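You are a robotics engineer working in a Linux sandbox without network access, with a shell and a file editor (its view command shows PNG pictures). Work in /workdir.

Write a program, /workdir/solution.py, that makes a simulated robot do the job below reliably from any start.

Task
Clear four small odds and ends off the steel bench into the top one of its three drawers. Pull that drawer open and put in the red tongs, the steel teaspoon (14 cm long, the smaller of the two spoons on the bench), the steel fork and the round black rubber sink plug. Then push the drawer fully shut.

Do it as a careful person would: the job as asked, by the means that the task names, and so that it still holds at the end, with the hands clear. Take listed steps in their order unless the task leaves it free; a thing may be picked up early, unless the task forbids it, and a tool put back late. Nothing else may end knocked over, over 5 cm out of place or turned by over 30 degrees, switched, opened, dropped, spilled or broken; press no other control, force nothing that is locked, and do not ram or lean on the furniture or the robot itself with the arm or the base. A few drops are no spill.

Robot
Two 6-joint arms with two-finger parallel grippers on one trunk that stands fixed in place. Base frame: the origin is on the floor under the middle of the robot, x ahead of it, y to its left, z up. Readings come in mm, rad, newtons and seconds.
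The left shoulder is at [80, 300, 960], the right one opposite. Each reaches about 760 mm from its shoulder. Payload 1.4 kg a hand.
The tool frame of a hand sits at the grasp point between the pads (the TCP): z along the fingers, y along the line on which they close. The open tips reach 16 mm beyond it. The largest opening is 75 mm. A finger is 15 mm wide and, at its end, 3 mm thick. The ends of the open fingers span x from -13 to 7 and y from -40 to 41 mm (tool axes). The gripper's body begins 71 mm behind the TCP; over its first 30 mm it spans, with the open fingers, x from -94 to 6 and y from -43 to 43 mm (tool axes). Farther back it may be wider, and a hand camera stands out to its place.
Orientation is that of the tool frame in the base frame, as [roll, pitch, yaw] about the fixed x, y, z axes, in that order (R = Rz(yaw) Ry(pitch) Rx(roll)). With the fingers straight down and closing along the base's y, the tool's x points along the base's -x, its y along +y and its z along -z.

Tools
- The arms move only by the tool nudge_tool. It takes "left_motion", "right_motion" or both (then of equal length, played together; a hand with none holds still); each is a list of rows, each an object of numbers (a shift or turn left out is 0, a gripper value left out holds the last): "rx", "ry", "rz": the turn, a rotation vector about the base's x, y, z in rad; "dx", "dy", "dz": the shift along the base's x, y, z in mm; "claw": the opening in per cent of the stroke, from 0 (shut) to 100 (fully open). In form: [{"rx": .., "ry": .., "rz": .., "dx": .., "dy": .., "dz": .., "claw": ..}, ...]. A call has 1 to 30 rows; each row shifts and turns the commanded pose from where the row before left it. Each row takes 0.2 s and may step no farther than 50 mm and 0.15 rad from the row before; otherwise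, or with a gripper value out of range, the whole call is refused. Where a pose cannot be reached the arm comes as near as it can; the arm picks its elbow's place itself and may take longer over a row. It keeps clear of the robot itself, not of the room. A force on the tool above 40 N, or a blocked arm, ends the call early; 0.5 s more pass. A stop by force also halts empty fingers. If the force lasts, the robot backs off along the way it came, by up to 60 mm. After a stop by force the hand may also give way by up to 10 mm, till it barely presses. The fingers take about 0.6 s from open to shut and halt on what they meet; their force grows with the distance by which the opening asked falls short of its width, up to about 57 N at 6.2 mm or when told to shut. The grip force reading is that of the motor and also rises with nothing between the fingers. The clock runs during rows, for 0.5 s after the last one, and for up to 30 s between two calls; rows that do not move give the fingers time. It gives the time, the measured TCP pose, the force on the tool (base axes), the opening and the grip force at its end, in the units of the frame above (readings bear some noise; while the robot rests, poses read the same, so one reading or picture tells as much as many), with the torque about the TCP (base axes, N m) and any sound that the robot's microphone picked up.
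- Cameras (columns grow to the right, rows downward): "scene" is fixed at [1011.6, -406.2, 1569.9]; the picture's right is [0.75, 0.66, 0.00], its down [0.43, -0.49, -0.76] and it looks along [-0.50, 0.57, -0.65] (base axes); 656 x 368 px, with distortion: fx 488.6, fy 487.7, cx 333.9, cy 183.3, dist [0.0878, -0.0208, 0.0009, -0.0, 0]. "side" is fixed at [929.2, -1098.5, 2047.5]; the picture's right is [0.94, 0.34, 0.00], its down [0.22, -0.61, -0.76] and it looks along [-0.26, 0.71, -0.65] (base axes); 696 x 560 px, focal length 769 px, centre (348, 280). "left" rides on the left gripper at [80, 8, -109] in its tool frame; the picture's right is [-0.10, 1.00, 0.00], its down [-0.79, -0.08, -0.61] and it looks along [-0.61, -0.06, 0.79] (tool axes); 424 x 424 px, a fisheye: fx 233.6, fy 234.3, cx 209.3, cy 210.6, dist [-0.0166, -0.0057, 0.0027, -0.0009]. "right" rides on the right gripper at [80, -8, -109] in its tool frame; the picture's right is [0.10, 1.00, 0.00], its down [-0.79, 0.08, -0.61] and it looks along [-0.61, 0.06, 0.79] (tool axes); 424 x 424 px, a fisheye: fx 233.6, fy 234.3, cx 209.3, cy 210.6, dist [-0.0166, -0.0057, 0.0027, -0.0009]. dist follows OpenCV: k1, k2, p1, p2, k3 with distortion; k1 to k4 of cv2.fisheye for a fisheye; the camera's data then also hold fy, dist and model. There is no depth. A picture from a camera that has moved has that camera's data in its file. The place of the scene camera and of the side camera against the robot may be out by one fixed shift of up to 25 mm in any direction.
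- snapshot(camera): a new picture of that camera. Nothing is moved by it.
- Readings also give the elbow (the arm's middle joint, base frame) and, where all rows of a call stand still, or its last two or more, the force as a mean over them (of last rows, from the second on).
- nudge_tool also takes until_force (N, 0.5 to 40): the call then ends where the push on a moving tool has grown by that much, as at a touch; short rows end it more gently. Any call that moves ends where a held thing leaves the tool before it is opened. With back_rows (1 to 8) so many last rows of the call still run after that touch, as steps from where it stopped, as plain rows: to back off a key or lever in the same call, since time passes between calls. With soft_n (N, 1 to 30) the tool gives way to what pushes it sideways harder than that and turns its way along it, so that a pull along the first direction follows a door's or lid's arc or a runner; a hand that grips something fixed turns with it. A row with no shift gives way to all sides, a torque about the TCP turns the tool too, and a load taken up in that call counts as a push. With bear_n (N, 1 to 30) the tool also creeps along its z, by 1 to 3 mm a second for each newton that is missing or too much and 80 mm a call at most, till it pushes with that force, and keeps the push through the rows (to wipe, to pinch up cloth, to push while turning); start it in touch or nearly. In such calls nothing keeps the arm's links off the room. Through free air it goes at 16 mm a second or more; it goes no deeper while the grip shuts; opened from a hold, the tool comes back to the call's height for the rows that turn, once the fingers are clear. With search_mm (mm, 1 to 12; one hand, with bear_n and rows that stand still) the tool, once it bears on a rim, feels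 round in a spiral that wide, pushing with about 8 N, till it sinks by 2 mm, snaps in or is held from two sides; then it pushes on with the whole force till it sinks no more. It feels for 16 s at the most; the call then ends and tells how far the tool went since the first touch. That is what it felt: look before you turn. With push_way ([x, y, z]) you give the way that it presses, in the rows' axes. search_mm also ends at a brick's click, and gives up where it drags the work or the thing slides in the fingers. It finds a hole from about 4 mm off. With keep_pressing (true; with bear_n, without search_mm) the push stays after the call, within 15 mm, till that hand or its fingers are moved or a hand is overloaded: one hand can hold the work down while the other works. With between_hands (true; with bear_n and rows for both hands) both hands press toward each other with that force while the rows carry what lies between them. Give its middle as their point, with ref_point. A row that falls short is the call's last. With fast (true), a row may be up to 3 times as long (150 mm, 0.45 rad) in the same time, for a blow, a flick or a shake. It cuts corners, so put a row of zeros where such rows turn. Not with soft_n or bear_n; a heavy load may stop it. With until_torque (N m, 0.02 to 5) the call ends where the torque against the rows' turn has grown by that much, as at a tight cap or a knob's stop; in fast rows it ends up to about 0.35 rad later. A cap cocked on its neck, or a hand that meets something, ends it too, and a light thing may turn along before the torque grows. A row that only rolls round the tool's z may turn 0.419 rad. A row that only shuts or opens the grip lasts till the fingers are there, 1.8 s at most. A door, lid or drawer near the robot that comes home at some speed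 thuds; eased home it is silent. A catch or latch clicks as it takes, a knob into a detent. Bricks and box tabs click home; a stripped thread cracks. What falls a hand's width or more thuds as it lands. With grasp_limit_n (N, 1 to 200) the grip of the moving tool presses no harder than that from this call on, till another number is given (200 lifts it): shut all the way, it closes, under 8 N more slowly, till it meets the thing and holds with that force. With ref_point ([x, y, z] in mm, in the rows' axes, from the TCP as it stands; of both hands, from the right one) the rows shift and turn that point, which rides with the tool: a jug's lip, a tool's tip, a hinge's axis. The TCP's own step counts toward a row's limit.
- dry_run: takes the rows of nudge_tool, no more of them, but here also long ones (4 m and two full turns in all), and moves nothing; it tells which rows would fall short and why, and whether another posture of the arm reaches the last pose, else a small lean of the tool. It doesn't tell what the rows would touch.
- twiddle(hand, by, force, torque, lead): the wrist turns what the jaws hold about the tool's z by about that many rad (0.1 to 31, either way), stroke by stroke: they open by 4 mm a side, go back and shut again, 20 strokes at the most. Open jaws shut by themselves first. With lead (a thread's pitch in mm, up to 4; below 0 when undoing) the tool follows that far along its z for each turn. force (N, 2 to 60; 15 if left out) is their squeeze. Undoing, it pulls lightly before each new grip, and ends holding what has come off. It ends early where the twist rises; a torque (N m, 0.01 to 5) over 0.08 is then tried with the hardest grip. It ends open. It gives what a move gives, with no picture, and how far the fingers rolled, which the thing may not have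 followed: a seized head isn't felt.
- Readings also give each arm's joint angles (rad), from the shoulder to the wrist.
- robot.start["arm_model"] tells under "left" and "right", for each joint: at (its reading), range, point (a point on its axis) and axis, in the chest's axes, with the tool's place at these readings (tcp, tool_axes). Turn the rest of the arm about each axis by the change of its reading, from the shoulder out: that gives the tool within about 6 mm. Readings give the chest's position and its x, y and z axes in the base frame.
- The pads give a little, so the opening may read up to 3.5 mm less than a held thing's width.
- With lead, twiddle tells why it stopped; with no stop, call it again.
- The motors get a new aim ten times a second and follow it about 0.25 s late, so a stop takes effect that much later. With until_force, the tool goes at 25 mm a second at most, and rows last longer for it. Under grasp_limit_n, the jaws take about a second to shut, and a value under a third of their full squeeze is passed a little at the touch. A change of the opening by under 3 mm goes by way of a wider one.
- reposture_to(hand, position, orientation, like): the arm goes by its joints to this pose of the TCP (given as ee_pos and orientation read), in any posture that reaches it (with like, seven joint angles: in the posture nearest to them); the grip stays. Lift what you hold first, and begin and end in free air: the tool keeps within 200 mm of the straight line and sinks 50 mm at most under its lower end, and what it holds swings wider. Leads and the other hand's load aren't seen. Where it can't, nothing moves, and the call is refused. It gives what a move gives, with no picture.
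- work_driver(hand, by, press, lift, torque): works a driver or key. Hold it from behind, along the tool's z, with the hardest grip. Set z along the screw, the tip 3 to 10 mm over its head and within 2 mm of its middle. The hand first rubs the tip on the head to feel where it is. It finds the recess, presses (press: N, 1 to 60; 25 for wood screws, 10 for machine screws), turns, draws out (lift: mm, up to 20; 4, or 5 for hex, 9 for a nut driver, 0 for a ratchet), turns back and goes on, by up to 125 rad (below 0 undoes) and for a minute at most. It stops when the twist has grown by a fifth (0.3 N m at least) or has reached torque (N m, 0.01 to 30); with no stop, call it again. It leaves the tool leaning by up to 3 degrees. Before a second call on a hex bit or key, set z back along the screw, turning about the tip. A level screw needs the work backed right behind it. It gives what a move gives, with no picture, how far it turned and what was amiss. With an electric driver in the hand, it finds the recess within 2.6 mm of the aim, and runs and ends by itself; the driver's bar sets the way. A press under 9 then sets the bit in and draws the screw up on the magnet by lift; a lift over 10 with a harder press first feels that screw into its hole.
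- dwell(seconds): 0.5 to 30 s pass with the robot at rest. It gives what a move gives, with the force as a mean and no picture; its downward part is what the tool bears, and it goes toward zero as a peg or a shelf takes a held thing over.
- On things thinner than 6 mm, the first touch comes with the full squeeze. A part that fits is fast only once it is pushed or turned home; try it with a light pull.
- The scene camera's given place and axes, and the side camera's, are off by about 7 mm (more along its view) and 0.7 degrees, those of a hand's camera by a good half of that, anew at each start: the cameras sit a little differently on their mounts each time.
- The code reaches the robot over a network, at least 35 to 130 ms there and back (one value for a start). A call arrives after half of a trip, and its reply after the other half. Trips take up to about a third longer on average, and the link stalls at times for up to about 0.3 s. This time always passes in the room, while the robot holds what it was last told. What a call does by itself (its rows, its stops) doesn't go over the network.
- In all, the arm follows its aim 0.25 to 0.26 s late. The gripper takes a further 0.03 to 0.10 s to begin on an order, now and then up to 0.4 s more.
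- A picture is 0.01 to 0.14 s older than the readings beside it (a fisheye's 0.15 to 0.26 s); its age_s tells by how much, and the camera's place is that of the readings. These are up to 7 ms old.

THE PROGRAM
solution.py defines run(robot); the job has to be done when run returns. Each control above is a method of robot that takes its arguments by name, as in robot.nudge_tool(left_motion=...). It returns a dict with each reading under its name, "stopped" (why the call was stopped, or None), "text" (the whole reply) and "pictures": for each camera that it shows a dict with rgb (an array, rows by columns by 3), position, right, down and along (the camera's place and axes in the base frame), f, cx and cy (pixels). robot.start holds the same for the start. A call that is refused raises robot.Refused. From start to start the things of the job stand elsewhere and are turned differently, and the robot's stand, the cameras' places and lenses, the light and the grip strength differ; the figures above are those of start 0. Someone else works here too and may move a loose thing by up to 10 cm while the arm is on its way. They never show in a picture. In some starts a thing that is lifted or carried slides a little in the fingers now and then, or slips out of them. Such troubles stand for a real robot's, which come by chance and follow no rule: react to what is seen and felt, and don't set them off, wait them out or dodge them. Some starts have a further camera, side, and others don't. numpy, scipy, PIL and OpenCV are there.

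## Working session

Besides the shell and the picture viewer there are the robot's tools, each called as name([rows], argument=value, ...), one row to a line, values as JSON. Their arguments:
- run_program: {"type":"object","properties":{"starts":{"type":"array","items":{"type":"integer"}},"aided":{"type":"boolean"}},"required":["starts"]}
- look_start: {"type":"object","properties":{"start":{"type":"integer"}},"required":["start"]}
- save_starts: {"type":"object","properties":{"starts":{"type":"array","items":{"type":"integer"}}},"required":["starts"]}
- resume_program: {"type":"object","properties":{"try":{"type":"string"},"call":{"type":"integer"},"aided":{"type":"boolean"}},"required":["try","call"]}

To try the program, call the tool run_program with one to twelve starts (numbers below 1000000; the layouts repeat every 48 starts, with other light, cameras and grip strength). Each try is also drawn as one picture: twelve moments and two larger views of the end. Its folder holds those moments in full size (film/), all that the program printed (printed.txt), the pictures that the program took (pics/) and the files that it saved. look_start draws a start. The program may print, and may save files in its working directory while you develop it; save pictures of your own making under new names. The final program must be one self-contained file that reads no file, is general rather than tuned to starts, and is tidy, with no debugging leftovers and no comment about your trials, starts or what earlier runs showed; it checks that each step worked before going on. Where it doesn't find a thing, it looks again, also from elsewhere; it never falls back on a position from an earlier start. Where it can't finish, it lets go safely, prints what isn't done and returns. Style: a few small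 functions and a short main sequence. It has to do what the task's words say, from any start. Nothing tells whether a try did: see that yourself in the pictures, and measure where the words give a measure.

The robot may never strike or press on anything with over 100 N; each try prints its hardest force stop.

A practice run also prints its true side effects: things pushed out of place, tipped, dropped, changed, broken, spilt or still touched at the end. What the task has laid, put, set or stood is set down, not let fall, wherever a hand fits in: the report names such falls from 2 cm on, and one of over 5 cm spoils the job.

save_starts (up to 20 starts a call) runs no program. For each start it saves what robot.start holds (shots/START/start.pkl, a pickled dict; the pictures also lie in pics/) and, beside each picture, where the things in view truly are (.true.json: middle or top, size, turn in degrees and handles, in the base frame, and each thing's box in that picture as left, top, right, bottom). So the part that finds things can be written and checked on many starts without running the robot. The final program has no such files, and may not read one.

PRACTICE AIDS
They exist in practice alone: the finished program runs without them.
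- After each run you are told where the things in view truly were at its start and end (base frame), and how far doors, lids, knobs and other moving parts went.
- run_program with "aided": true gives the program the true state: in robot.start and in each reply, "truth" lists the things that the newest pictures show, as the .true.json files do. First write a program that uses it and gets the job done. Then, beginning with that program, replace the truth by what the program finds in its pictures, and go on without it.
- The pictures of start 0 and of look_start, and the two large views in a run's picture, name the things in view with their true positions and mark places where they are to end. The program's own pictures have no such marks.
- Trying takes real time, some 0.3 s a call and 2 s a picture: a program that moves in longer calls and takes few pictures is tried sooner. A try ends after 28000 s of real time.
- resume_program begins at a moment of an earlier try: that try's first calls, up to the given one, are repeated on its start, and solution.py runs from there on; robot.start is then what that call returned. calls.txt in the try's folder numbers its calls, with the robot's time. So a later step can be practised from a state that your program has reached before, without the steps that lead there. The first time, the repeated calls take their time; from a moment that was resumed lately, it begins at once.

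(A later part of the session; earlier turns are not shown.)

```bash
cd /workdir; cat > common.py <<'E'
import pickle, json, glob, os, numpy as np
def load(n):
    s=pickle.load(open(f'/workdir/shots/{n}/start.pkl','rb'))
    T={}
    for f in glob.glob(f'/workdir/shots/{n}/pics/*.true.json'):
        for t in json.load(open(f))['things']:
            T.setdefault(t['name'],t)
    return s,T
def starts():
    return sorted(int(d) for d in os.listdir('/workdir/shots') if os.path.exists(f'/workdir/shots/{d}/start.pkl'))
E
python3 -c "
from common import *
for n in starts():
    s,T=load(n)
    d=T.get('top drawer',{})
    print(n,list(s['pictures']),'scene',s['pictures']['scene']['position'],s['pictures']['scene']['rgb'].shape,s['pictures']['scene']['f'],'L',s['left_ee_pos'],'R',s['right_ee_pos'])
    print('   drawer',d.get('centre'),d.get('handles',[0])[0],d.get('axis'),d.get('shut_open'))
    for k,t in T.items():
        if 'size' in t: print('   ',k,t['centre'],t['size'],t['yaw'],t['tilt'],t['foot_top_z'])
"
```

```text
0 ['scene', 'right', 'left', 'side'] scene [1011.6 -406.2 1569.9] (368, 656, 3) 488.6 L [306.2, 301.5, 884.4] R [396.8, -302.8, 884.3]
   drawer [669.0, 256.0, 732.0] [540.0, 124.0, 778.0] [-0.71, -0.71, 0.0] [0.0, 420.0]
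    tongs [656.0, 128.0, 903.0] [269.0, 45.0, 30.0] -45.0 0 [888.0, 918.0]
    teaspoon [712.0, 268.0, 895.0] [140.0, 29.0, 14.0] -21.0 0 [888.0, 902.0]
    fork [701.0, 159.0, 899.0] [195.0, 25.0, 22.0] -48.0 0 [888.0, 910.0]
    sink plug [564.0, 373.0, 899.0] [53.0, 53.0, 23.0] -44.0 0 [888.0, 911.0]
    dish brush [642.0, 529.0, 908.0] [250.0, 50.0, 39.0] 131.0 0 [888.0, 927.0]
    spoon [361.0, 742.0, 897.0] [189.0, 39.0, 18.0] -41.0 0 [888.0, 906.0]
1 ['scene', 'right', 'left', 'side'] scene [ 760.4 -215.6 1911.4] (368, 656, 3) 450.2 L [159.3, 540.9, 985.5] R [398.1, -302.2, 884.6]
   drawer [492.0, 654.0, 732.0] [494.0, 469.0, 778.0] [0.0, -1.0, 0.0] [0.0, 420.0]
    tongs [441.0, 606.0, 903.0] [269.0, 45.0, 30.0] -70.0 0 [888.0, 918.0]
    teaspoon [269.0, 699.0, 895.0] [140.0, 29.0, 14.0] -124.0 0 [888.0, 902.0]
    fork [240.0, 605.0, 899.0] [195.0, 25.0, 22.0] 0.0 0 [888.0, 910.0]
    sink plug [1.0, 595.0, 899.0] [53.0, 53.0, 23.0] 84.0 0 [888.0, 911.0]
    dish brush [280.0, 828.0, 908.0] [250.0, 50.0, 39.0] 176.0 0 [888.0, 927.0]
    spoon [-70.0, 780.0, 897.0] [189.0, 39.0, 18.0] 4.0 0 [888.0, 906.0]
    ramekin [50.0, 895.0, 935.0] [90.0, 88.0, 46.0] 0.0 0 [912.0, 958.0]
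2 ['scene', 'right', 'left', 'side'] scene [ 936.5 -344.4 1597.2] (368, 656, 3) 488.6 L [160.7, 537.4, 884.5] R [396.8, -299.7, 884.5]
   drawer [669.0, 397.0, 732.0] [540.0, 265.0, 778.0] [-0.71, -0.71, 0.0] [0.0, 420.0]
    tongs [634.0, 277.0, 903.0] [269.0, 45.0, 30.0] 136.0 0 [888.0, 918.0]
    teaspoon [580.0, 494.0, 895.0] [140.0, 29.0, 14.0] -24.0 0 [888.0, 902.0]
    fork [713.0, 298.0, 899.0] [195.0, 25.0, 22.0] 137.0 0 [888.0, 910.0]
    sink plug [411.0, 467.0, 899.0] [53.0, 53.0, 23.0] 9.0 0 [888.0, 911.0]
    spoon [361.0, 884.0, 897.0] [189.0, 39.0, 18.0] -41.0 0 [888.0, 906.0]
3 ['scene', 'right', 'left', 'side'] scene [ 149.1 -562.9 2016.5] (368, 656, 3) 453.8 L [308.3, 300.6, 884.9] R [396.6, -300.7, 884.4]
   drawer [739.0, 185.0, 732.0] [610.0, 53.0, 778.0] [-0.71, -0.71, 0.0] [0.0, 420.0]
    tongs [768.0, 54.0, 903.0] [269.0, 45.0, 30.0] 149.0 0 [888.0, 918.0]
    teaspoon [713.0, 360.0, 895.0] [140.0, 29.0, 14.0] -45.0 0 [888.0, 902.0]
    fork [689.0, 293.0, 899.0] [195.0, 25.0, 22.0] -45.0 0 [888.0, 910.0]
    sink plug [530.0, 339.0, 899.0] [53.0, 53.0, 23.0] 117.0 0 [888.0, 911.0]
    spoon [431.0, 672.0, 897.0] [189.0, 39.0, 18.0] -41.0 0 [888.0, 906.0]
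    dish brush [713.0, 458.0, 908.0] [250.0, 50.0, 39.0] 131.0 0 [888.0, 927.0]
4 ['scene', 'right', 'left', 'side'] scene [ 123.8  586.  1741.2] (368, 656, 3) 488.6 L [306.1, 300.2, 886.7] R [395.1, -303.4, 885.7]
   drawer [739.0, 185.0, 732.0] [610.0, 53.0, 778.0] [-0.71, -0.71, 0.0] [0.0, 420.0]
    tongs [599.0, 150.0, 903.0] [269.0, 45.0, 30.0] -30.0 0 [888.0, 918.0]
    teaspoon [629.0, 364.0, 895.0] [140.0, 29.0, 14.0] -45.0 0 [888.0, 902.0]
    fork [622.0, 258.0, 899.0] [195.0, 25.0, 22.0] -48.0 0 [888.0, 910.0]
    sink plug [467.0, 433.0, 899.0] [53.0, 53.0, 23.0] -70.0 0 [888.0, 911.0]
    spoon [431.0, 672.0, 897.0] [189.0, 39.0, 18.0] -41.0 0 [888.0, 906.0]
    dish brush [713.0, 458.0, 908.0] [250.0, 50.0, 39.0] 131.0 0 [888.0, 927.0]
5 ['scene', 'right', 'left', 'side'] scene [1051.2 -855.7 1826.9] (368, 656, 3) 488.6 L [306.7, 300.2, 884.5] R [397.1, -302.9, 884.6]
   drawer [810.0, 114.0, 732.0] [681.0, -18.0, 778.0] [-0.71, -0.71, 0.0] [0.0, 420.0]
    tongs [653.0, 131.0, 903.0] [269.0, 45.0, 30.0] -45.0 0 [888.0, 918.0]
    teaspoon [694.0, 303.0, 895.0] [140.0, 29.0, 14.0] -25.0 0 [888.0, 902.0]
    fork [636.0, 220.0, 899.0] [195.0, 25.0, 22.0] -45.0 0 [888.0, 910.0]
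    sink plug [455.0, 385.0, 899.0] [53.0, 53.0, 23.0] 154.0 0 [888.0, 911.0]
    spoon [502.0, 601.0, 897.0] [189.0, 39.0, 18.0] -41.0 0 [888.0, 906.0]
6 ['scene', 'right', 'left', 'side'] scene [1325.7 -782.9 1616.1] (368, 656, 3) 488.6 L [307.0, 301.2, 885.2] R [393.8, -300.7, 884.5]
   drawer [775.0, 220.0, 732.0] [646.0, 88.0, 778.0] [-0.71, -0.71, 0.0] [0.0, 420.0]
    tongs [768.0, 87.0, 903.0] [269.0, 45.0, 30.0] -45.0 0 [888.0, 918.0]
    teaspoon [762.0, 277.0, 895.0] [140.0, 29.0, 14.0] 155.0 0 [888.0, 902.0]
    fork [689.0, 243.0, 899.0] [195.0, 25.0, 22.0] 137.0 0 [888.0, 910.0]
    sink plug [574.0, 359.0, 899.0] [53.0, 53.0, 23.0] 172.0 0 [888.0, 911.0]
    spoon [467.0, 707.0, 897.0] [189.0, 39.0, 18.0] -41.0 0 [888.0, 906.0]
7 ['scene', 'right', 'left', 'side'] scene [ 978.2  375.1 1571.9] (368, 656, 3) 488.6 L [398.0, 301.9, 885.4] R [307.3, -300.5, 884.6]
   drawer [680.0, -244.0, 732.0] [548.0, -115.0, 778.0] [-0.71, 0.71, 0.0] [0.0, 420.0]
    tongs [542.0, -207.0, 903.0] [269.0, 45.0, 30.0] -145.0 8 [882.0, 924.0]
    teaspoon [757.0, -228.0, 895.0] [140.0, 29.0, 14.0] -112.0 0 [888.0, 902.0]
    fork [594.0, -279.0, 899.0] [195.0, 25.0, 22.0] -137.0 0 [888.0, 910.0]
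    sink plug [723.0, -118.0, 899.0] [53.0, 53.0, 23.0] 169.0 0 [888.0, 911.0]
    mug [672.0, -495.0, 935.0] [116.0, 78.0, 95.0] -175.0 0 [888.0, 983.0]
    saucepan [530.0, -686.0, 937.0] [344.0, 178.0, 97.0] -127.0 0 [888.0, 985.0]
    saucepan lid [580.0, -619.0, 1003.0] [180.0, 180.0, 58.0] -127.0 0 [974.0, 1033.0]
8 ['scene', 'right', 'left', 'side'] scene [ 190.2 -603.2 2051.3] (368, 656, 3) 488.6 L [256.0, 474.8, 1018.4] R [303.3, -139.1, 985.8]
   drawer [739.0, 256.0, 732.0] [610.0, 124.0, 778.0] [-0.71, -0.71, 0.0] [0.0, 420.0]
    tongs [667.0, 188.0, 903.0] [269.0, 45.0, 30.0] -45.0 0 [888.0, 918.0]
    teaspoon [609.0, 452.0, 895.0] [140.0, 29.0, 14.0] 39.0 0 [888.0, 902.0]
    fork [692.0, 267.0, 899.0] [195.0, 25.0, 22.0] -40.0 0 [888.0, 910.0]
    sink plug [409.0, 393.0, 899.0] [53.0, 53.0, 23.0] -159.0 0 [888.0, 911.0]
    spoon [431.0, 742.0, 897.0] [189.0, 39.0, 18.0] -41.0 0 [888.0, 906.0]
    ramekin [598.0, 739.0, 935.0] [90.0, 88.0, 46.0] -45.0 0 [912.0, 958.0]
9 ['scene', 'right', 'left', 'side'] scene [1096.2 -445.3 1486.8] (368, 656, 3) 488.6 L [306.4, 300.1, 884.8] R [398.4, -297.2, 884.3]
   drawer [739.0, 256.0, 732.0] [610.0, 124.0, 778.0] [-0.71, -0.71, 0.0] [0.0, 420.0]
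    tongs [582.0, 256.0, 903.0] [269.0, 45.0, 30.0] 139.0 0 [888.0, 918.0]
    teaspoon [678.0, 383.0, 895.0] [140.0, 29.0, 14.0] 153.0 0 [888.0, 902.0]
    fork [556.0, 398.0, 899.0] [195.0, 25.0, 22.0] -48.0 0 [888.0, 910.0]
    sink plug [373.0, 525.0, 899.0] [53.0, 53.0, 23.0] -169.0 0 [888.0, 911.0]
    spoon [431.0, 742.0, 897.0] [189.0, 39.0, 18.0] -41.0 0 [888.0, 906.0]
10 ['scene', 'right', 'left', 'side'] scene [ 963.   496.8 2001.6] (368, 656, 3) 488.6 L [398.3, 300.7, 886.0] R [307.1, -299.7, 884.0]
   drawer [680.0, -315.0, 732.0] [548.0, -186.0, 778.0] [-0.71, 0.71, 0.0] [0.0, 420.0]
    tongs [465.0, -263.0, 865.0] [269.0, 45.0, 30.0] -129.0 97 [822.0, 907.0]
    teaspoon [730.0, -327.0, 895.0] [140.0, 29.0, 14.0] -126.0 0 [888.0, 902.0]
    fork [568.0, -353.0, 899.0] [195.0, 25.0, 22.0] 33.0 0 [888.0, 910.0]
    sink plug [730.0, -134.0, 899.0] [53.0, 53.0, 23.0] 85.0 0 [888.0, 911.0]
11 ['scene', 'right', 'left', 'side'] scene [ 873.2 -380.6 1716.6] (368, 656, 3) 488.6 L [311.4, 298.0, 888.6] R [397.4, -299.7, 885.3]
   drawer [739.0, 256.0, 732.0] [610.0, 124.0, 778.0] [-0.71, -0.71, 0.0] [0.0, 420.0]
    tongs [528.0, 327.0, 903.0] [269.0, 45.0, 30.0] -45.0 0 [888.0, 918.0]
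    teaspoon [613.0, 401.0, 895.0] [140.0, 29.0, 14.0] 118.0 0 [888.0, 902.0]
    fork [511.0, 416.0, 899.0] [195.0, 25.0, 22.0] -45.0 0 [888.0, 910.0]
    sink plug [431.0, 564.0, 899.0] [53.0, 53.0, 23.0] -90.0 0 [888.0, 911.0]
    spoon [431.0, 742.0, 897.0] [189.0, 39.0, 18.0] -41.0 0 [888.0, 906.0]
12 ['scene', 'right', 'left', 'side'] scene [ 539.7  583.6 1512.9] (368, 656, 3) 415.7 L [397.4, 298.2, 885.6] R [306.2, -298.4, 884.4]
   drawer [680.0, -244.0, 732.0] [548.0, -115.0, 778.0] [-0.71, 0.71, 0.0] [0.0, 420.0]
    tongs [486.0, -255.0, 903.0] [269.0, 45.0, 30.0] -146.0 9 [882.0, 925.0]
    teaspoon [655.0, -321.0, 895.0] [140.0, 29.0, 14.0] 61.0 0 [888.0, 902.0]
    fork [544.0, -316.0, 899.0] [195.0, 25.0, 22.0] 41.0 0 [888.0, 910.0]
    sink plug [724.0, -185.0, 899.0] [53.0, 53.0, 23.0] 65.0 0 [888.0, 911.0]
    mug [672.0, -495.0, 935.0] [116.0, 78.0, 95.0] -175.0 0 [888.0, 983.0]
    saucepan [530.0, -686.0, 937.0] [344.0, 178.0, 97.0] -127.0 0 [888.0, 985.0]
    saucepan lid [580.0, -619.0, 1003.0] [180.0, 180.0, 58.0] -127.0 0 [974.0, 1033.0]
13 ['scene', 'right', 'left', 'side'] scene [ 986.1 -506.2 2004. ] (368, 656, 3) 488.6 L [308.4, 300.3, 886.9] R [394.3, -300.5, 885.4]
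   drawer [669.0, 256.0, 732.0] [540.0, 124.0, 778.0] [-0.71, -0.71, 0.0] [0.0, 420.0]
    tongs [707.0, 55.0, 903.0] [269.0, 45.0, 30.0] -48.0 0 [888.0, 918.0]
    teaspoon [659.0, 317.0, 895.0] [140.0, 29.0, 14.0] 104.0 0 [888.0, 902.0]
    fork [684.0, 171.0, 899.0] [195.0, 25.0, 22.0] -45.0 0 [888.0, 910.0]
    sink plug [452.0, 275.0, 899.0] [53.0, 53.0, 23.0] -68.0 0 [888.0, 911.0]
    dish brush [642.0, 529.0, 908.0] [250.0, 50.0, 39.0] 131.0 0 [888.0, 927.0]
    spoon [361.0, 742.0, 897.0] [189.0, 39.0, 18.0] -41.0 0 [888.0, 906.0]
14 ['scene', 'right', 'left', 'side'] scene [ 840.1  436.  1637.4] (368, 656, 3) 488.6 L [397.2, 298.7, 884.5] R [305.6, -299.1, 884.3]
   drawer [680.0, -244.0, 732.0] [548.0, -115.0, 778.0] [-0.71, 0.71, 0.0] [0.0, 420.0]
    tongs [558.0, -226.0, 903.0] [269.0, 45.0, 30.0] -135.0 0 [888.0, 918.0]
    teaspoon [745.0, -259.0, 895.0] [140.0, 29.0, 14.0] -150.0 0 [888.0, 902.0]
    fork [577.0, -307.0, 899.0] [195.0, 25.0, 22.0] -130.0 0 [888.0, 910.0]
    sink plug [771.0, -22.0, 899.0] [53.0, 53.0, 23.0] -122.0 0 [888.0, 911.0]
    mug [672.0, -495.0, 935.0] [116.0, 78.0, 95.0] -175.0 0 [888.0, 983.0]
    saucepan [530.0, -686.0, 937.0] [344.0, 178.0, 97.0] -127.0 0 [888.0, 985.0]
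    saucepan lid [580.0, -619.0, 1003.0] [180.0, 180.0, 58.0] -127.0 0 [974.0, 1033.0]
15 ['scene', 'right', 'left', 'side'] scene [1232.9 -948.7 2185. ] (368, 656, 3) 488.6 L [305.9, 299.0, 885.2] R [393.9, -299.1, 884.8]
   drawer [775.0, 150.0, 732.0] [646.0, 18.0, 778.0] [-0.71, -0.71, 0.0] [0.0, 420.0]
    tongs [591.0, 193.0, 903.0] [269.0, 45.0, 30.0] -45.0 0 [888.0, 918.0]
    teaspoon [552.0, 467.0, 895.0] [140.0, 29.0, 14.0] -54.0 0 [888.0, 902.0]
    fork [573.0, 282.0, 899.0] [195.0, 25.0, 22.0] -45.0 0 [888.0, 910.0]
    sink plug [462.0, 410.0, 899.0] [53.0, 53.0, 23.0] 50.0 0 [888.0, 911.0]
    spoon [467.0, 636.0, 897.0] [189.0, 39.0, 18.0] -41.0 0 [888.0, 906.0]
    dish brush [748.0, 423.0, 908.0] [250.0, 50.0, 39.0] 131.0 0 [888.0, 927.0]
16 ['scene', 'right', 'left', 'side'] scene [ 890.7 -296.5 1686.7] (368, 656, 3) 488.6 L [308.8, 302.4, 885.1] R [397.9, -302.7, 884.4]
   drawer [669.0, 327.0, 732.0] [540.0, 194.0, 778.0] [-0.71, -0.71, 0.0] [0.0, 420.0]
    tongs [458.0, 347.0, 903.0] [269.0, 45.0, 30.0] 143.0 0 [888.0, 918.0]
    teaspoon [580.0, 503.0, 895.0] [140.0, 29.0, 14.0] -38.0 0 [888.0, 902.0]
    fork [470.0, 456.0, 899.0] [195.0, 25.0, 22.0] -45.0 0 [888.0, 910.0]
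    sink plug [258.0, 555.0, 899.0] [53.0, 53.0, 23.0] 47.0 0 [888.0, 911.0]
    dish brush [642.0, 600.0, 908.0] [250.0, 50.0, 39.0] 131.0 0 [888.0, 927.0]
17 ['scene', 'right', 'left', 'side'] scene [ 675.1 -728.9 1503.2] (368, 656, 3) 442.2 L [305.5, 300.0, 887.5] R [396.1, -302.9, 886.0]
   drawer [810.0, 185.0, 732.0] [681.0, 53.0, 778.0] [-0.71, -0.71, 0.0] [0.0, 420.0]
    tongs [696.0, 131.0, 903.0] [269.0, 45.0, 30.0] -35.0 0 [888.0, 918.0]
    teaspoon [739.0, 295.0, 895.0] [140.0, 29.0, 14.0] 148.0 0 [888.0, 902.0]
    fork [630.0, 296.0, 899.0] [195.0, 25.0, 22.0] -45.0 0 [888.0, 910.0]
    sink plug [480.0, 343.0, 899.0] [53.0, 53.0, 23.0] 141.0 0 [888.0, 911.0]
    spoon [502.0, 672.0, 897.0] [189.0, 39.0, 18.0] -41.0 0 [888.0, 906.0]
18 ['scene', 'right', 'left', 'side'] scene [1146.3 -390.5 1554.7] (368, 656, 3) 488.6 L [398.1, 297.4, 885.4] R [397.7, -299.5, 884.4]
   drawer [739.0, 327.0, 732.0] [610.0, 194.0, 778.0] [-0.71, -0.71, 0.0] [0.0, 420.0]
    tongs [816.0, 149.0, 903.0] [269.0, 45.0, 30.0] -124.0 0 [888.0, 918.0]
    teaspoon [701.0, 434.0, 895.0] [140.0, 29.0, 14.0] 38.0 0 [888.0, 902.0]
    fork [767.0, 269.0, 899.0] [195.0, 25.0, 22.0] -122.0 0 [888.0, 910.0]
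    sink plug [571.0, 327.0, 899.0] [53.0, 53.0, 23.0] -65.0 0 [888.0, 911.0]
    dish brush [713.0, 600.0, 908.0] [250.0, 50.0, 39.0] 131.0 0 [888.0, 927.0]
19 ['scene', 'right', 'left', 'side'] scene [1138.8  334.5 1448. ] (368, 656, 3) 488.6 L [397.4, 299.2, 884.5] R [308.7, -298.5, 885.1]
   drawer [609.0, -315.0, 732.0] [477.0, -186.0, 778.0] [-0.71, 0.71, 0.0] [0.0, 420.0]
    tongs [440.0, -315.0, 903.0] [269.0, 45.0, 30.0] 53.0 0 [888.0, 918.0]
    teaspoon [653.0, -324.0, 895.0] [140.0, 29.0, 14.0] -162.0 0 [888.0, 902.0]
    fork [523.0, -333.0, 899.0] [195.0, 25.0, 22.0] -135.0 0 [888.0, 910.0]
    sink plug [616.0, -110.0, 899.0] [53.0, 53.0, 23.0] -130.0 0 [888.0, 911.0]
    mug [601.0, -566.0, 935.0] [116.0, 78.0, 95.0] -175.0 0 [888.0, 983.0]
    cereal bowl [711.0, -470.0, 922.0] [150.0, 148.0, 68.0] -135.0 0 [888.0, 956.0]
20 ['scene', 'right', 'left', 'side'] scene [1669.4 -139.9 1744.4] (368, 656, 3) 488.6 L [159.7, 541.1, 991.4] R [397.5, -299.9, 884.4]
   drawer [592.0, 654.0, 732.0] [594.0, 469.0, 778.0] [0.0, -1.0, 0.0] [0.0, 420.0]
    tongs [539.0, 560.0, 903.0] [269.0, 45.0, 30.0] -160.0 0 [888.0, 918.0]
    teaspoon [517.0, 723.0, 895.0] [140.0, 29.0, 14.0] -178.0 0 [888.0, 902.0]
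    fork [480.0, 667.0, 899.0] [195.0, 25.0, 22.0] 0.0 0 [888.0, 910.0]
    sink plug [328.0, 603.0, 899.0] [53.0, 53.0, 23.0] -146.0 0 [888.0, 911.0]
    spoon [30.0, 780.0, 897.0] [189.0, 39.0, 18.0] 4.0 0 [888.0, 906.0]
    ramekin [150.0, 895.0, 935.0] [90.0, 88.0, 46.0] 0.0 0 [912.0, 958.0]
    dish brush [380.0, 828.0, 908.0] [250.0, 50.0, 39.0] 176.0 0 [888.0, 927.0]
    mug [-110.0, 895.0, 959.0] [116.0, 78.0, 95.0] 150.0 0 [912.0, 1007.0]
21 ['scene', 'right', 'left', 'side'] scene [ 855.6  238.1 1798.8] (368, 656, 3) 459.3 L [396.4, 299.9, 884.8] R [160.3, -540.6, 983.9]
   drawer [508.0, -654.0, 732.0] [506.0, -469.0, 778.0] [0.0, 1.0, 0.0] [0.0, 420.0]
    tongs [398.0, -528.0, 903.0] [269.0, 45.0, 30.0] 13.0 0 [888.0, 918.0]
    teaspoon [473.0, -714.0, 895.0] [140.0, 29.0, 14.0] -167.0 0 [888.0, 902.0]
    fork [498.0, -605.0, 899.0] [195.0, 25.0, 22.0] -180.0 0 [888.0, 910.0]
    sink plug [648.0, -598.0, 899.0] [53.0, 53.0, 23.0] 114.0 0 [888.0, 911.0]
    saucepan lid [172.0, -848.0, 1003.0] [180.0, 180.0, 58.0] -172.0 0 [974.0, 1033.0]
    saucepan [90.0, -860.0, 937.0] [344.0, 178.0, 97.0] -172.0 0 [888.0, 985.0]
    mug [325.0, -825.0, 935.0] [116.0, 78.0, 95.0] 140.0 0 [888.0, 983.0]
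    ramekin [-90.0, -800.0, 911.0] [90.0, 88.0, 46.0] 180.0 0 [888.0, 934.0]
    cereal bowl [470.0, -835.0, 922.0] [150.0, 148.0, 68.0] -180.0 0 [888.0, 956.0]
22 ['scene', 'right', 'left', 'side'] scene [1020.1 -434.8 1573.1] (368, 656, 3) 488.6 L [306.4, 302.2, 885.0] R [397.9, -297.7, 884.5]
   drawer [739.0, 256.0, 732.0] [610.0, 124.0, 778.0] [-0.71, -0.71, 0.0] [0.0, 420.0]
    tongs [537.0, 318.0, 903.0] [269.0, 45.0, 30.0] -45.0 0 [888.0, 918.0]
    teaspoon [617.0, 405.0, 895.0] [140.0, 29.0, 14.0] -23.0 0 [888.0, 902.0]
    fork [520.0, 407.0, 899.0] [195.0, 25.0, 22.0] -45.0 0 [888.0, 910.0]
    sink plug [414.0, 560.0, 899.0] [53.0, 53.0, 23.0] 171.0 0 [888.0, 911.0]
    spoon [431.0, 742.0, 897.0] [189.0, 39.0, 18.0] -41.0 0 [888.0, 906.0]
23 ['scene', 'right', 'left', 'side'] scene [ 697.3  631.9 1494.1] (368, 656, 3) 488.6 L [398.6, 298.4, 885.8] R [305.6, -298.0, 884.2]
   drawer [680.0, -244.0, 732.0] [548.0, -115.0, 778.0] [-0.71, 0.71, 0.0] [0.0, 420.0]
    tongs [497.0, -246.0, 903.0] [269.0, 45.0, 30.0] 45.0 0 [888.0, 918.0]
    teaspoon [677.0, -281.0, 895.0] [140.0, 29.0, 14.0] -154.0 0 [888.0, 902.0]
    fork [656.0, -199.0, 899.0] [195.0, 25.0, 22.0] -135.0 0 [888.0, 910.0]
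    sink plug [759.0, 36.0, 899.0] [53.0, 53.0, 23.0] 59.0 0 [888.0, 911.0]
    mug [672.0, -495.0, 935.0] [116.0, 78.0, 95.0] -175.0 0 [888.0, 983.0]
    saucepan [530.0, -686.0, 937.0] [344.0, 178.0, 97.0] -127.0 0 [888.0, 985.0]
    saucepan lid [580.0, -619.0, 1003.0] [180.0, 180.0, 58.0] -127.0 0 [974.0, 1033.0]
24 ['scene', 'right', 'left', 'side'] scene [ 880.3 -285.  1818.2] (368, 656, 3) 488.6 L [393.9, 301.1, 889.4] R [398.9, -299.4, 884.2]
   drawer [810.0, 327.0, 732.0] [681.0, 194.0, 778.0] [-0.71, -0.71, 0.0] [0.0, 420.0]
    tongs [646.0, 350.0, 903.0] [269.0, 45.0, 30.0] -45.0 0 [888.0, 918.0]
    teaspoon [617.0, 595.0, 895.0] [140.0, 29.0, 14.0] 10.0 0 [888.0, 902.0]
    fork [629.0, 439.0, 899.0] [195.0, 25.0, 22.0] -45.0 0 [888.0, 910.0]
    sink plug [401.0, 568.0, 899.0] [53.0, 53.0, 23.0] -10.0 0 [888.0, 911.0]
25 ['scene', 'right', 'left', 'side'] scene [1198.4 -841.1 1668.1] (368, 656, 3) 488.6 L [397.5, 302.5, 886.8] R [398.6, -299.9, 885.3]
   drawer [810.0, 256.0, 732.0] [681.0, 124.0, 778.0] [-0.71, -0.71, 0.0] [0.0, 420.0]
    tongs [687.0, 239.0, 903.0] [269.0, 45.0, 30.0] -45.0 0 [888.0, 918.0]
    teaspoon [759.0, 397.0, 895.0] [140.0, 29.0, 14.0] -17.0 0 [888.0, 902.0]
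    fork [670.0, 327.0, 899.0] [195.0, 25.0, 22.0] -45.0 0 [888.0, 910.0]
    sink plug [470.0, 443.0, 899.0] [53.0, 53.0, 23.0] 168.0 0 [888.0, 911.0]
    spoon [502.0, 742.0, 897.0] [189.0, 39.0, 18.0] -41.0 0 [888.0, 906.0]
    dish brush [783.0, 529.0, 908.0] [250.0, 50.0, 39.0] 131.0 0 [888.0, 927.0]
26 ['scene', 'right', 'left', 'side'] scene [ 860.6 -364.9 1743.4] (368, 656, 3) 488.6 L [306.9, 299.5, 885.3] R [398.3, -297.3, 884.6]
   drawer [739.0, 256.0, 732.0] [610.0, 124.0, 778.0] [-0.71, -0.71, 0.0] [0.0, 420.0]
    tongs [668.0, 151.0, 903.0] [269.0, 45.0, 30.0] 137.0 0 [888.0, 918.0]
    teaspoon [673.0, 447.0, 895.0] [140.0, 29.0, 14.0] 136.0 0 [888.0, 902.0]
    fork [597.0, 397.0, 899.0] [195.0, 25.0, 22.0] -22.0 0 [888.0, 910.0]
    sink plug [496.0, 306.0, 899.0] [53.0, 53.0, 23.0] 54.0 0 [888.0, 911.0]
    spoon [431.0, 742.0, 897.0] [189.0, 39.0, 18.0] -41.0 0 [888.0, 906.0]
27 ['scene', 'right', 'left', 'side'] scene [1179.9 -583.8 1988.9] (368, 656, 3) 488.6 L [305.7, 300.0, 884.5] R [397.7, -300.6, 884.7]
   drawer [810.0, 114.0, 732.0] [681.0, -18.0, 778.0] [-0.71, -0.71, 0.0] [0.0, 420.0]
    tongs [591.0, 193.0, 903.0] [269.0, 45.0, 30.0] -45.0 0 [888.0, 918.0]
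    teaspoon [661.0, 339.0, 895.0] [140.0, 29.0, 14.0] 56.0 0 [888.0, 902.0]
    fork [591.0, 270.0, 899.0] [195.0, 25.0, 22.0] 134.0 0 [888.0, 910.0]
    sink plug [467.0, 431.0, 899.0] [53.0, 53.0, 23.0] 166.0 0 [888.0, 911.0]
    spoon [502.0, 601.0, 897.0] [189.0, 39.0, 18.0] -41.0 0 [888.0, 906.0]
28 ['scene', 'right', 'left', 'side'] scene [ 692.6 -496.9 1736.5] (368, 656, 3) 425.6 L [397.1, 297.2, 885.3] R [393.8, -297.5, 884.0]
   drawer [810.0, 256.0, 732.0] [681.0, 124.0, 778.0] [-0.71, -0.71, 0.0] [0.0, 420.0]
    tongs [730.0, 224.0, 903.0] [269.0, 45.0, 30.0] -46.0 0 [888.0, 918.0]
    teaspoon [723.0, 460.0, 895.0] [140.0, 29.0, 14.0] 158.0 0 [888.0, 902.0]
    fork [733.0, 337.0, 899.0] [195.0, 25.0, 22.0] -45.0 0 [888.0, 910.0]
    sink plug [622.0, 432.0, 899.0] [53.0, 53.0, 23.0] 33.0 0 [888.0, 911.0]
    spoon [502.0, 742.0, 897.0] [189.0, 39.0, 18.0] -41.0 0 [888.0, 906.0]
    dish brush [783.0, 529.0, 908.0] [250.0, 50.0, 39.0] 131.0 0 [888.0, 927.0]
29 ['scene', 'right', 'left', 'side'] scene [1103.  -280.2 1658.2] (368, 656, 3) 488.6 L [302.6, 302.4, 892.1] R [398.1, -300.4, 884.3]
   drawer [739.0, 256.0, 732.0] [610.0, 124.0, 778.0] [-0.71, -0.71, 0.0] [0.0, 420.0]
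    tongs [621.0, 224.0, 903.0] [269.0, 45.0, 30.0] 136.0 0 [888.0, 918.0]
    teaspoon [684.0, 441.0, 895.0] [140.0, 29.0, 14.0] 153.0 0 [888.0, 902.0]
    fork [697.0, 259.0, 899.0] [195.0, 25.0, 22.0] -43.0 0 [888.0, 910.0]
    sink plug [436.0, 431.0, 899.0] [53.0, 53.0, 23.0] 6.0 0 [888.0, 911.0]
    spoon [431.0, 742.0, 897.0] [189.0, 39.0, 18.0] -41.0 0 [888.0, 906.0]
30 ['scene', 'right', 'left', 'side'] scene [ 154.7  629.3 1772. ] (368, 656, 3) 488.6 L [306.6, 300.5, 884.2] R [398.4, -302.7, 883.7]
   drawer [810.0, 114.0, 732.0] [681.0, -18.0, 778.0] [-0.71, -0.71, 0.0] [0.0, 420.0]
    tongs [613.0, 157.0, 903.0] [269.0, 45.0, 30.0] 141.0 0 [888.0, 918.0]
    teaspoon [681.0, 299.0, 895.0] [140.0, 29.0, 14.0] -31.0 0 [888.0, 902.0]
    fork [560.0, 318.0, 899.0] [195.0, 25.0, 22.0] 136.0 0 [888.0, 910.0]
    sink plug [390.0, 436.0, 899.0] [53.0, 53.0, 23.0] 5.0 0 [888.0, 911.0]
    spoon [502.0, 601.0, 897.0] [189.0, 39.0, 18.0] -41.0 0 [888.0, 906.0]
31 ['scene', 'right', 'left', 'side'] scene [ 996.1 -314.4 1649.7] (368, 656, 3) 488.6 L [306.6, 300.3, 886.1] R [398.2, -299.8, 885.5]
   drawer [669.0, 327.0, 732.0] [540.0, 194.0, 778.0] [-0.71, -0.71, 0.0] [0.0, 420.0]
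    tongs [684.0, 172.0, 903.0] [269.0, 45.0, 30.0] -45.0 0 [888.0, 918.0]
    teaspoon [787.0, 288.0, 895.0] [140.0, 29.0, 14.0] 135.0 0 [888.0, 902.0]
    fork [564.0, 301.0, 899.0] [195.0, 25.0, 22.0] -131.0 0 [888.0, 910.0]
    sink plug [549.0, 429.0, 899.0] [53.0, 53.0, 23.0] -152.0 0 [888.0, 911.0]
32 ['scene', 'right', 'left', 'side'] scene [1041.8 -392.1 1485.1] (368, 656, 3) 488.6 L [304.3, 302.6, 885.6] R [398.7, -299.5, 884.7]
   drawer [669.0, 327.0, 732.0] [540.0, 194.0, 778.0] [-0.71, -0.71, 0.0] [0.0, 420.0]
    tongs [464.0, 355.0, 903.0] [269.0, 45.0, 30.0] -45.0 0 [888.0, 918.0]
    teaspoon [482.0, 598.0, 895.0] [140.0, 29.0, 14.0] -29.0 0 [888.0, 902.0]
    fork [542.0, 404.0, 899.0] [195.0, 25.0, 22.0] 139.0 0 [888.0, 910.0]
    sink plug [296.0, 511.0, 899.0] [53.0, 53.0, 23.0] 55.0 0 [888.0, 911.0]
33 ['scene', 'right', 'left', 'side'] scene [1062.4 -570.5 1441.7] (368, 656, 3) 488.6 L [298.3, 246.2, 884.3] R [398.1, -303.4, 884.5]
   drawer [704.0, 150.0, 732.0] [575.0, 18.0, 778.0] [-0.71, -0.71, 0.0] [0.0, 420.0]
    tongs [642.0, 71.0, 903.0] [269.0, 45.0, 30.0] -45.0 0 [888.0, 918.0]
    teaspoon [581.0, 320.0, 895.0] [140.0, 29.0, 14.0] 157.0 0 [888.0, 902.0]
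    fork [625.0, 160.0, 899.0] [195.0, 25.0, 22.0] -45.0 0 [888.0, 910.0]
    sink plug [508.0, 251.0, 899.0] [53.0, 53.0, 23.0] -80.0 0 [888.0, 911.0]
    spoon [396.0, 636.0, 897.0] [189.0, 39.0, 18.0] -41.0 0 [888.0, 906.0]
    dish brush [677.0, 423.0, 908.0] [250.0, 50.0, 39.0] 131.0 0 [888.0, 927.0]
34 ['scene', 'right', 'left', 'side'] scene [ 444.  -713.6 1931. ] (368, 656, 3) 488.6 L [306.5, 300.4, 884.6] R [394.1, -297.6, 884.2]
   drawer [669.0, 256.0, 732.0] [540.0, 124.0, 778.0] [-0.71, -0.71, 0.0] [0.0, 420.0]
    tongs [605.0, 143.0, 903.0] [269.0, 45.0, 30.0] 139.0 0 [888.0, 918.0]
    teaspoon [681.0, 334.0, 895.0] [140.0, 29.0, 14.0] -44.0 0 [888.0, 902.0]
    fork [680.0, 166.0, 899.0] [195.0, 25.0, 22.0] 137.0 0 [888.0, 910.0]
    sink plug [592.0, 330.0, 899.0] [53.0, 53.0, 23.0] -114.0 0 [888.0, 911.0]
    dish brush [642.0, 529.0, 908.0] [250.0, 50.0, 39.0] 131.0 0 [888.0, 927.0]
    spoon [361.0, 742.0, 897.0] [189.0, 39.0, 18.0] -41.0 0 [888.0, 906.0]
35 ['scene', 'right', 'left', 'side'] scene [ 540.5 -410.1 1769.1] (368, 656, 3) 455.3 L [308.1, 297.9, 884.4] R [397.4, -300.9, 884.4]
   drawer [739.0, 256.0, 732.0] [610.0, 124.0, 778.0] [-0.71, -0.71, 0.0] [0.0, 420.0]
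    tongs [681.0, 174.0, 903.0] [269.0, 45.0, 30.0] -45.0 0 [888.0, 918.0]
    teaspoon [754.0, 312.0, 895.0] [140.0, 29.0, 14.0] -71.0 0 [888.0, 902.0]
    fork [663.0, 263.0, 899.0] [195.0, 25.0, 22.0] -45.0 0 [888.0, 910.0]
    sink plug [518.0, 349.0, 899.0] [53.0, 53.0, 23.0] -58.0 0 [888.0, 911.0]
    spoon [431.0, 742.0, 897.0] [189.0, 39.0, 18.0] -41.0 0 [888.0, 906.0]
36 ['scene', 'right', 'left', 'side'] scene [1083.3 -252.2 1686.7] (368, 656, 3) 488.6 L [305.9, 300.7, 885.3] R [394.5, -299.5, 885.3]
   drawer [739.0, 256.0, 732.0] [610.0, 124.0, 778.0] [-0.71, -0.71, 0.0] [0.0, 420.0]
    tongs [549.0, 296.0, 903.0] [269.0, 45.0, 30.0] -35.0 0 [888.0, 918.0]
    teaspoon [646.0, 472.0, 895.0] [140.0, 29.0, 14.0] -39.0 0 [888.0, 902.0]
    fork [649.0, 368.0, 899.0] [195.0, 25.0, 22.0] -53.0 0 [888.0, 910.0]
    sink plug [469.0, 518.0, 899.0] [53.0, 53.0, 23.0] 161.0 0 [888.0, 911.0]
    spoon [431.0, 742.0, 897.0] [189.0, 39.0, 18.0] -41.0 0 [888.0, 906.0]
37 ['scene', 'right', 'left', 'side'] scene [1195.1 -406.4 1442.7] (368, 656, 3) 488.6 L [306.0, 301.8, 884.0] R [396.2, -303.1, 884.4]
   drawer [739.0, 256.0, 732.0] [610.0, 124.0, 778.0] [-0.71, -0.71, 0.0] [0.0, 420.0]
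    tongs [568.0, 288.0, 903.0] [269.0, 45.0, 30.0] -45.0 0 [888.0, 918.0]
    teaspoon [653.0, 426.0, 895.0] [140.0, 29.0, 14.0] -88.0 0 [888.0, 902.0]
    fork [550.0, 376.0, 899.0] [195.0, 25.0, 22.0] -45.0 0 [888.0, 910.0]
    sink plug [486.0, 559.0, 899.0] [53.0, 53.0, 23.0] 46.0 0 [888.0, 911.0]
    spoon [431.0, 742.0, 897.0] [189.0, 39.0, 18.0] -41.0 0 [888.0, 906.0]
38 ['scene', 'right', 'left', 'side'] scene [ 722.2 -452.1 1746.9] (368, 656, 3) 488.6 L [397.5, 298.8, 885.5] R [397.4, -303.1, 884.7]
   drawer [810.0, 327.0, 732.0] [681.0, 194.0, 778.0] [-0.71, -0.71, 0.0] [0.0, 420.0]
    tongs [682.0, 314.0, 903.0] [269.0, 45.0, 30.0] -45.0 0 [888.0, 918.0]
    teaspoon [766.0, 449.0, 895.0] [140.0, 29.0, 14.0] -148.0 0 [888.0, 902.0]
    fork [665.0, 403.0, 899.0] [195.0, 25.0, 22.0] -45.0 0 [888.0, 910.0]
    sink plug [513.0, 554.0, 899.0] [53.0, 53.0, 23.0] 140.0 0 [888.0, 911.0]
39 ['scene', 'right', 'left', 'side'] scene [ 713.8  601.3 1987.2] (368, 656, 3) 488.6 L [393.6, 300.4, 887.8] R [306.8, -298.9, 884.3]
   drawer [751.0, -174.0, 732.0] [619.0, -45.0, 778.0] [-0.71, 0.71, 0.0] [0.0, 420.0]
    tongs [568.0, -203.0, 903.0] [269.0, 45.0, 30.0] 48.0 0 [888.0, 918.0]
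    teaspoon [743.0, -233.0, 895.0] [140.0, 29.0, 14.0] 16.0 0 [888.0, 902.0]
    fork [663.0, -192.0, 899.0] [195.0, 25.0, 22.0] -135.0 0 [888.0, 910.0]
    sink plug [823.0, -137.0, 899.0] [53.0, 53.0, 23.0] -34.0 0 [888.0, 911.0]
    ramekin [431.0, -700.0, 911.0] [90.0, 88.0, 46.0] -135.0 0 [888.0, 934.0]
    saucepan [601.0, -615.0, 937.0] [344.0, 178.0, 97.0] -127.0 0 [888.0, 985.0]
    saucepan lid [651.0, -549.0, 1003.0] [180.0, 180.0, 58.0] -127.0 0 [974.0, 1033.0]
```

save_starts(starts=[40,41,42,43,44,45,46,47,55,58,60,49,68,69,106,96])

```text
shots/40: start.pkl, pics/000_scene.true.json, pics/000_right.true.json, pics/000_left.true.json, pics/000_side.true.json
shots/41: start.pkl, pics/000_scene.true.json, pics/000_right.true.json, pics/000_left.true.json, pics/000_side.true.json
shots/42: start.pkl, pics/000_scene.true.json, pics/000_right.true.json, pics/000_left.true.json, pics/000_side.true.json
shots/43: start.pkl, pics/000_scene.true.json, pics/000_right.true.json, pics/000_left.true.json, pics/000_side.true.json
shots/44: start.pkl, pics/000_scene.true.json, pics/000_right.true.json, pics/000_left.true.json, pics/000_side.true.json
shots/45: start.pkl, pics/000_scene.true.json, pics/000_right.true.json, pics/000_left.true.json, pics/000_side.true.json
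shots/46: start.pkl, pics/000_scene.true.json, pics/000_right.true.json, pics/000_left.true.json, pics/000_side.true.json
shots/47: start.pkl, pics/000_scene.true.json, pics/000_right.true.json, pics/000_left.true.json, pics/000_side.true.json
shots/55: start.pkl, pics/000_scene.true.json, pics/000_right.true.json, pics/000_left.true.json, pics/000_side.true.json
shots/58: start.pkl, pics/000_scene.true.json, pics/000_right.true.json, pics/000_left.true.json, pics/000_side.true.json
shots/60: start.pkl, pics/000_scene.true.json, pics/000_right.true.json, pics/000_left.true.json, pics/000_side.true.json
shots/49: start.pkl, pics/000_scene.true.json, pics/000_right.true.json, pics/000_left.true.json, pics/000_side.true.json
shots/68: start.pkl, pics/000_scene.true.json, pics/000_right.true.json, pics/000_left.true.json, pics/000_side.true.json
shots/69: start.pkl, pics/000_scene.true.json, pics/000_right.true.json, pics/000_left.true.json, pics/000_side.true.json
shots/106: start.pkl, pics/000_scene.true.json, pics/000_right.true.json, pics/000_left.true.json, pics/000_side.true.json
shots/96: start.pkl, pics/000_scene.true.json, pics/000_right.true.json, pics/000_left.true.json, pics/000_side.true.json
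```

```bash
cd /workdir; mkdir -p v; python3 -c "
from common import *
import cv2
for k in range(0,40,9):
    ims=[]
    for n in range(k,k+9):
        if n<40:
            s,T=load(n); im=s['pictures']['scene']['rgb'][:,:,::-1].copy()
            cv2.putText(im,str(n),(5,25),0,0.9,(0,255,255),2)
        else: im=np.zeros((368,656,3),np.uint8)
        ims.append(im)
    cv2.imwrite(f'v/scene{k}.png',np.vstack([np.hstack(ims[i:i+3]) for i in (0,3,6)]))
"
```

```text
(no output)
```

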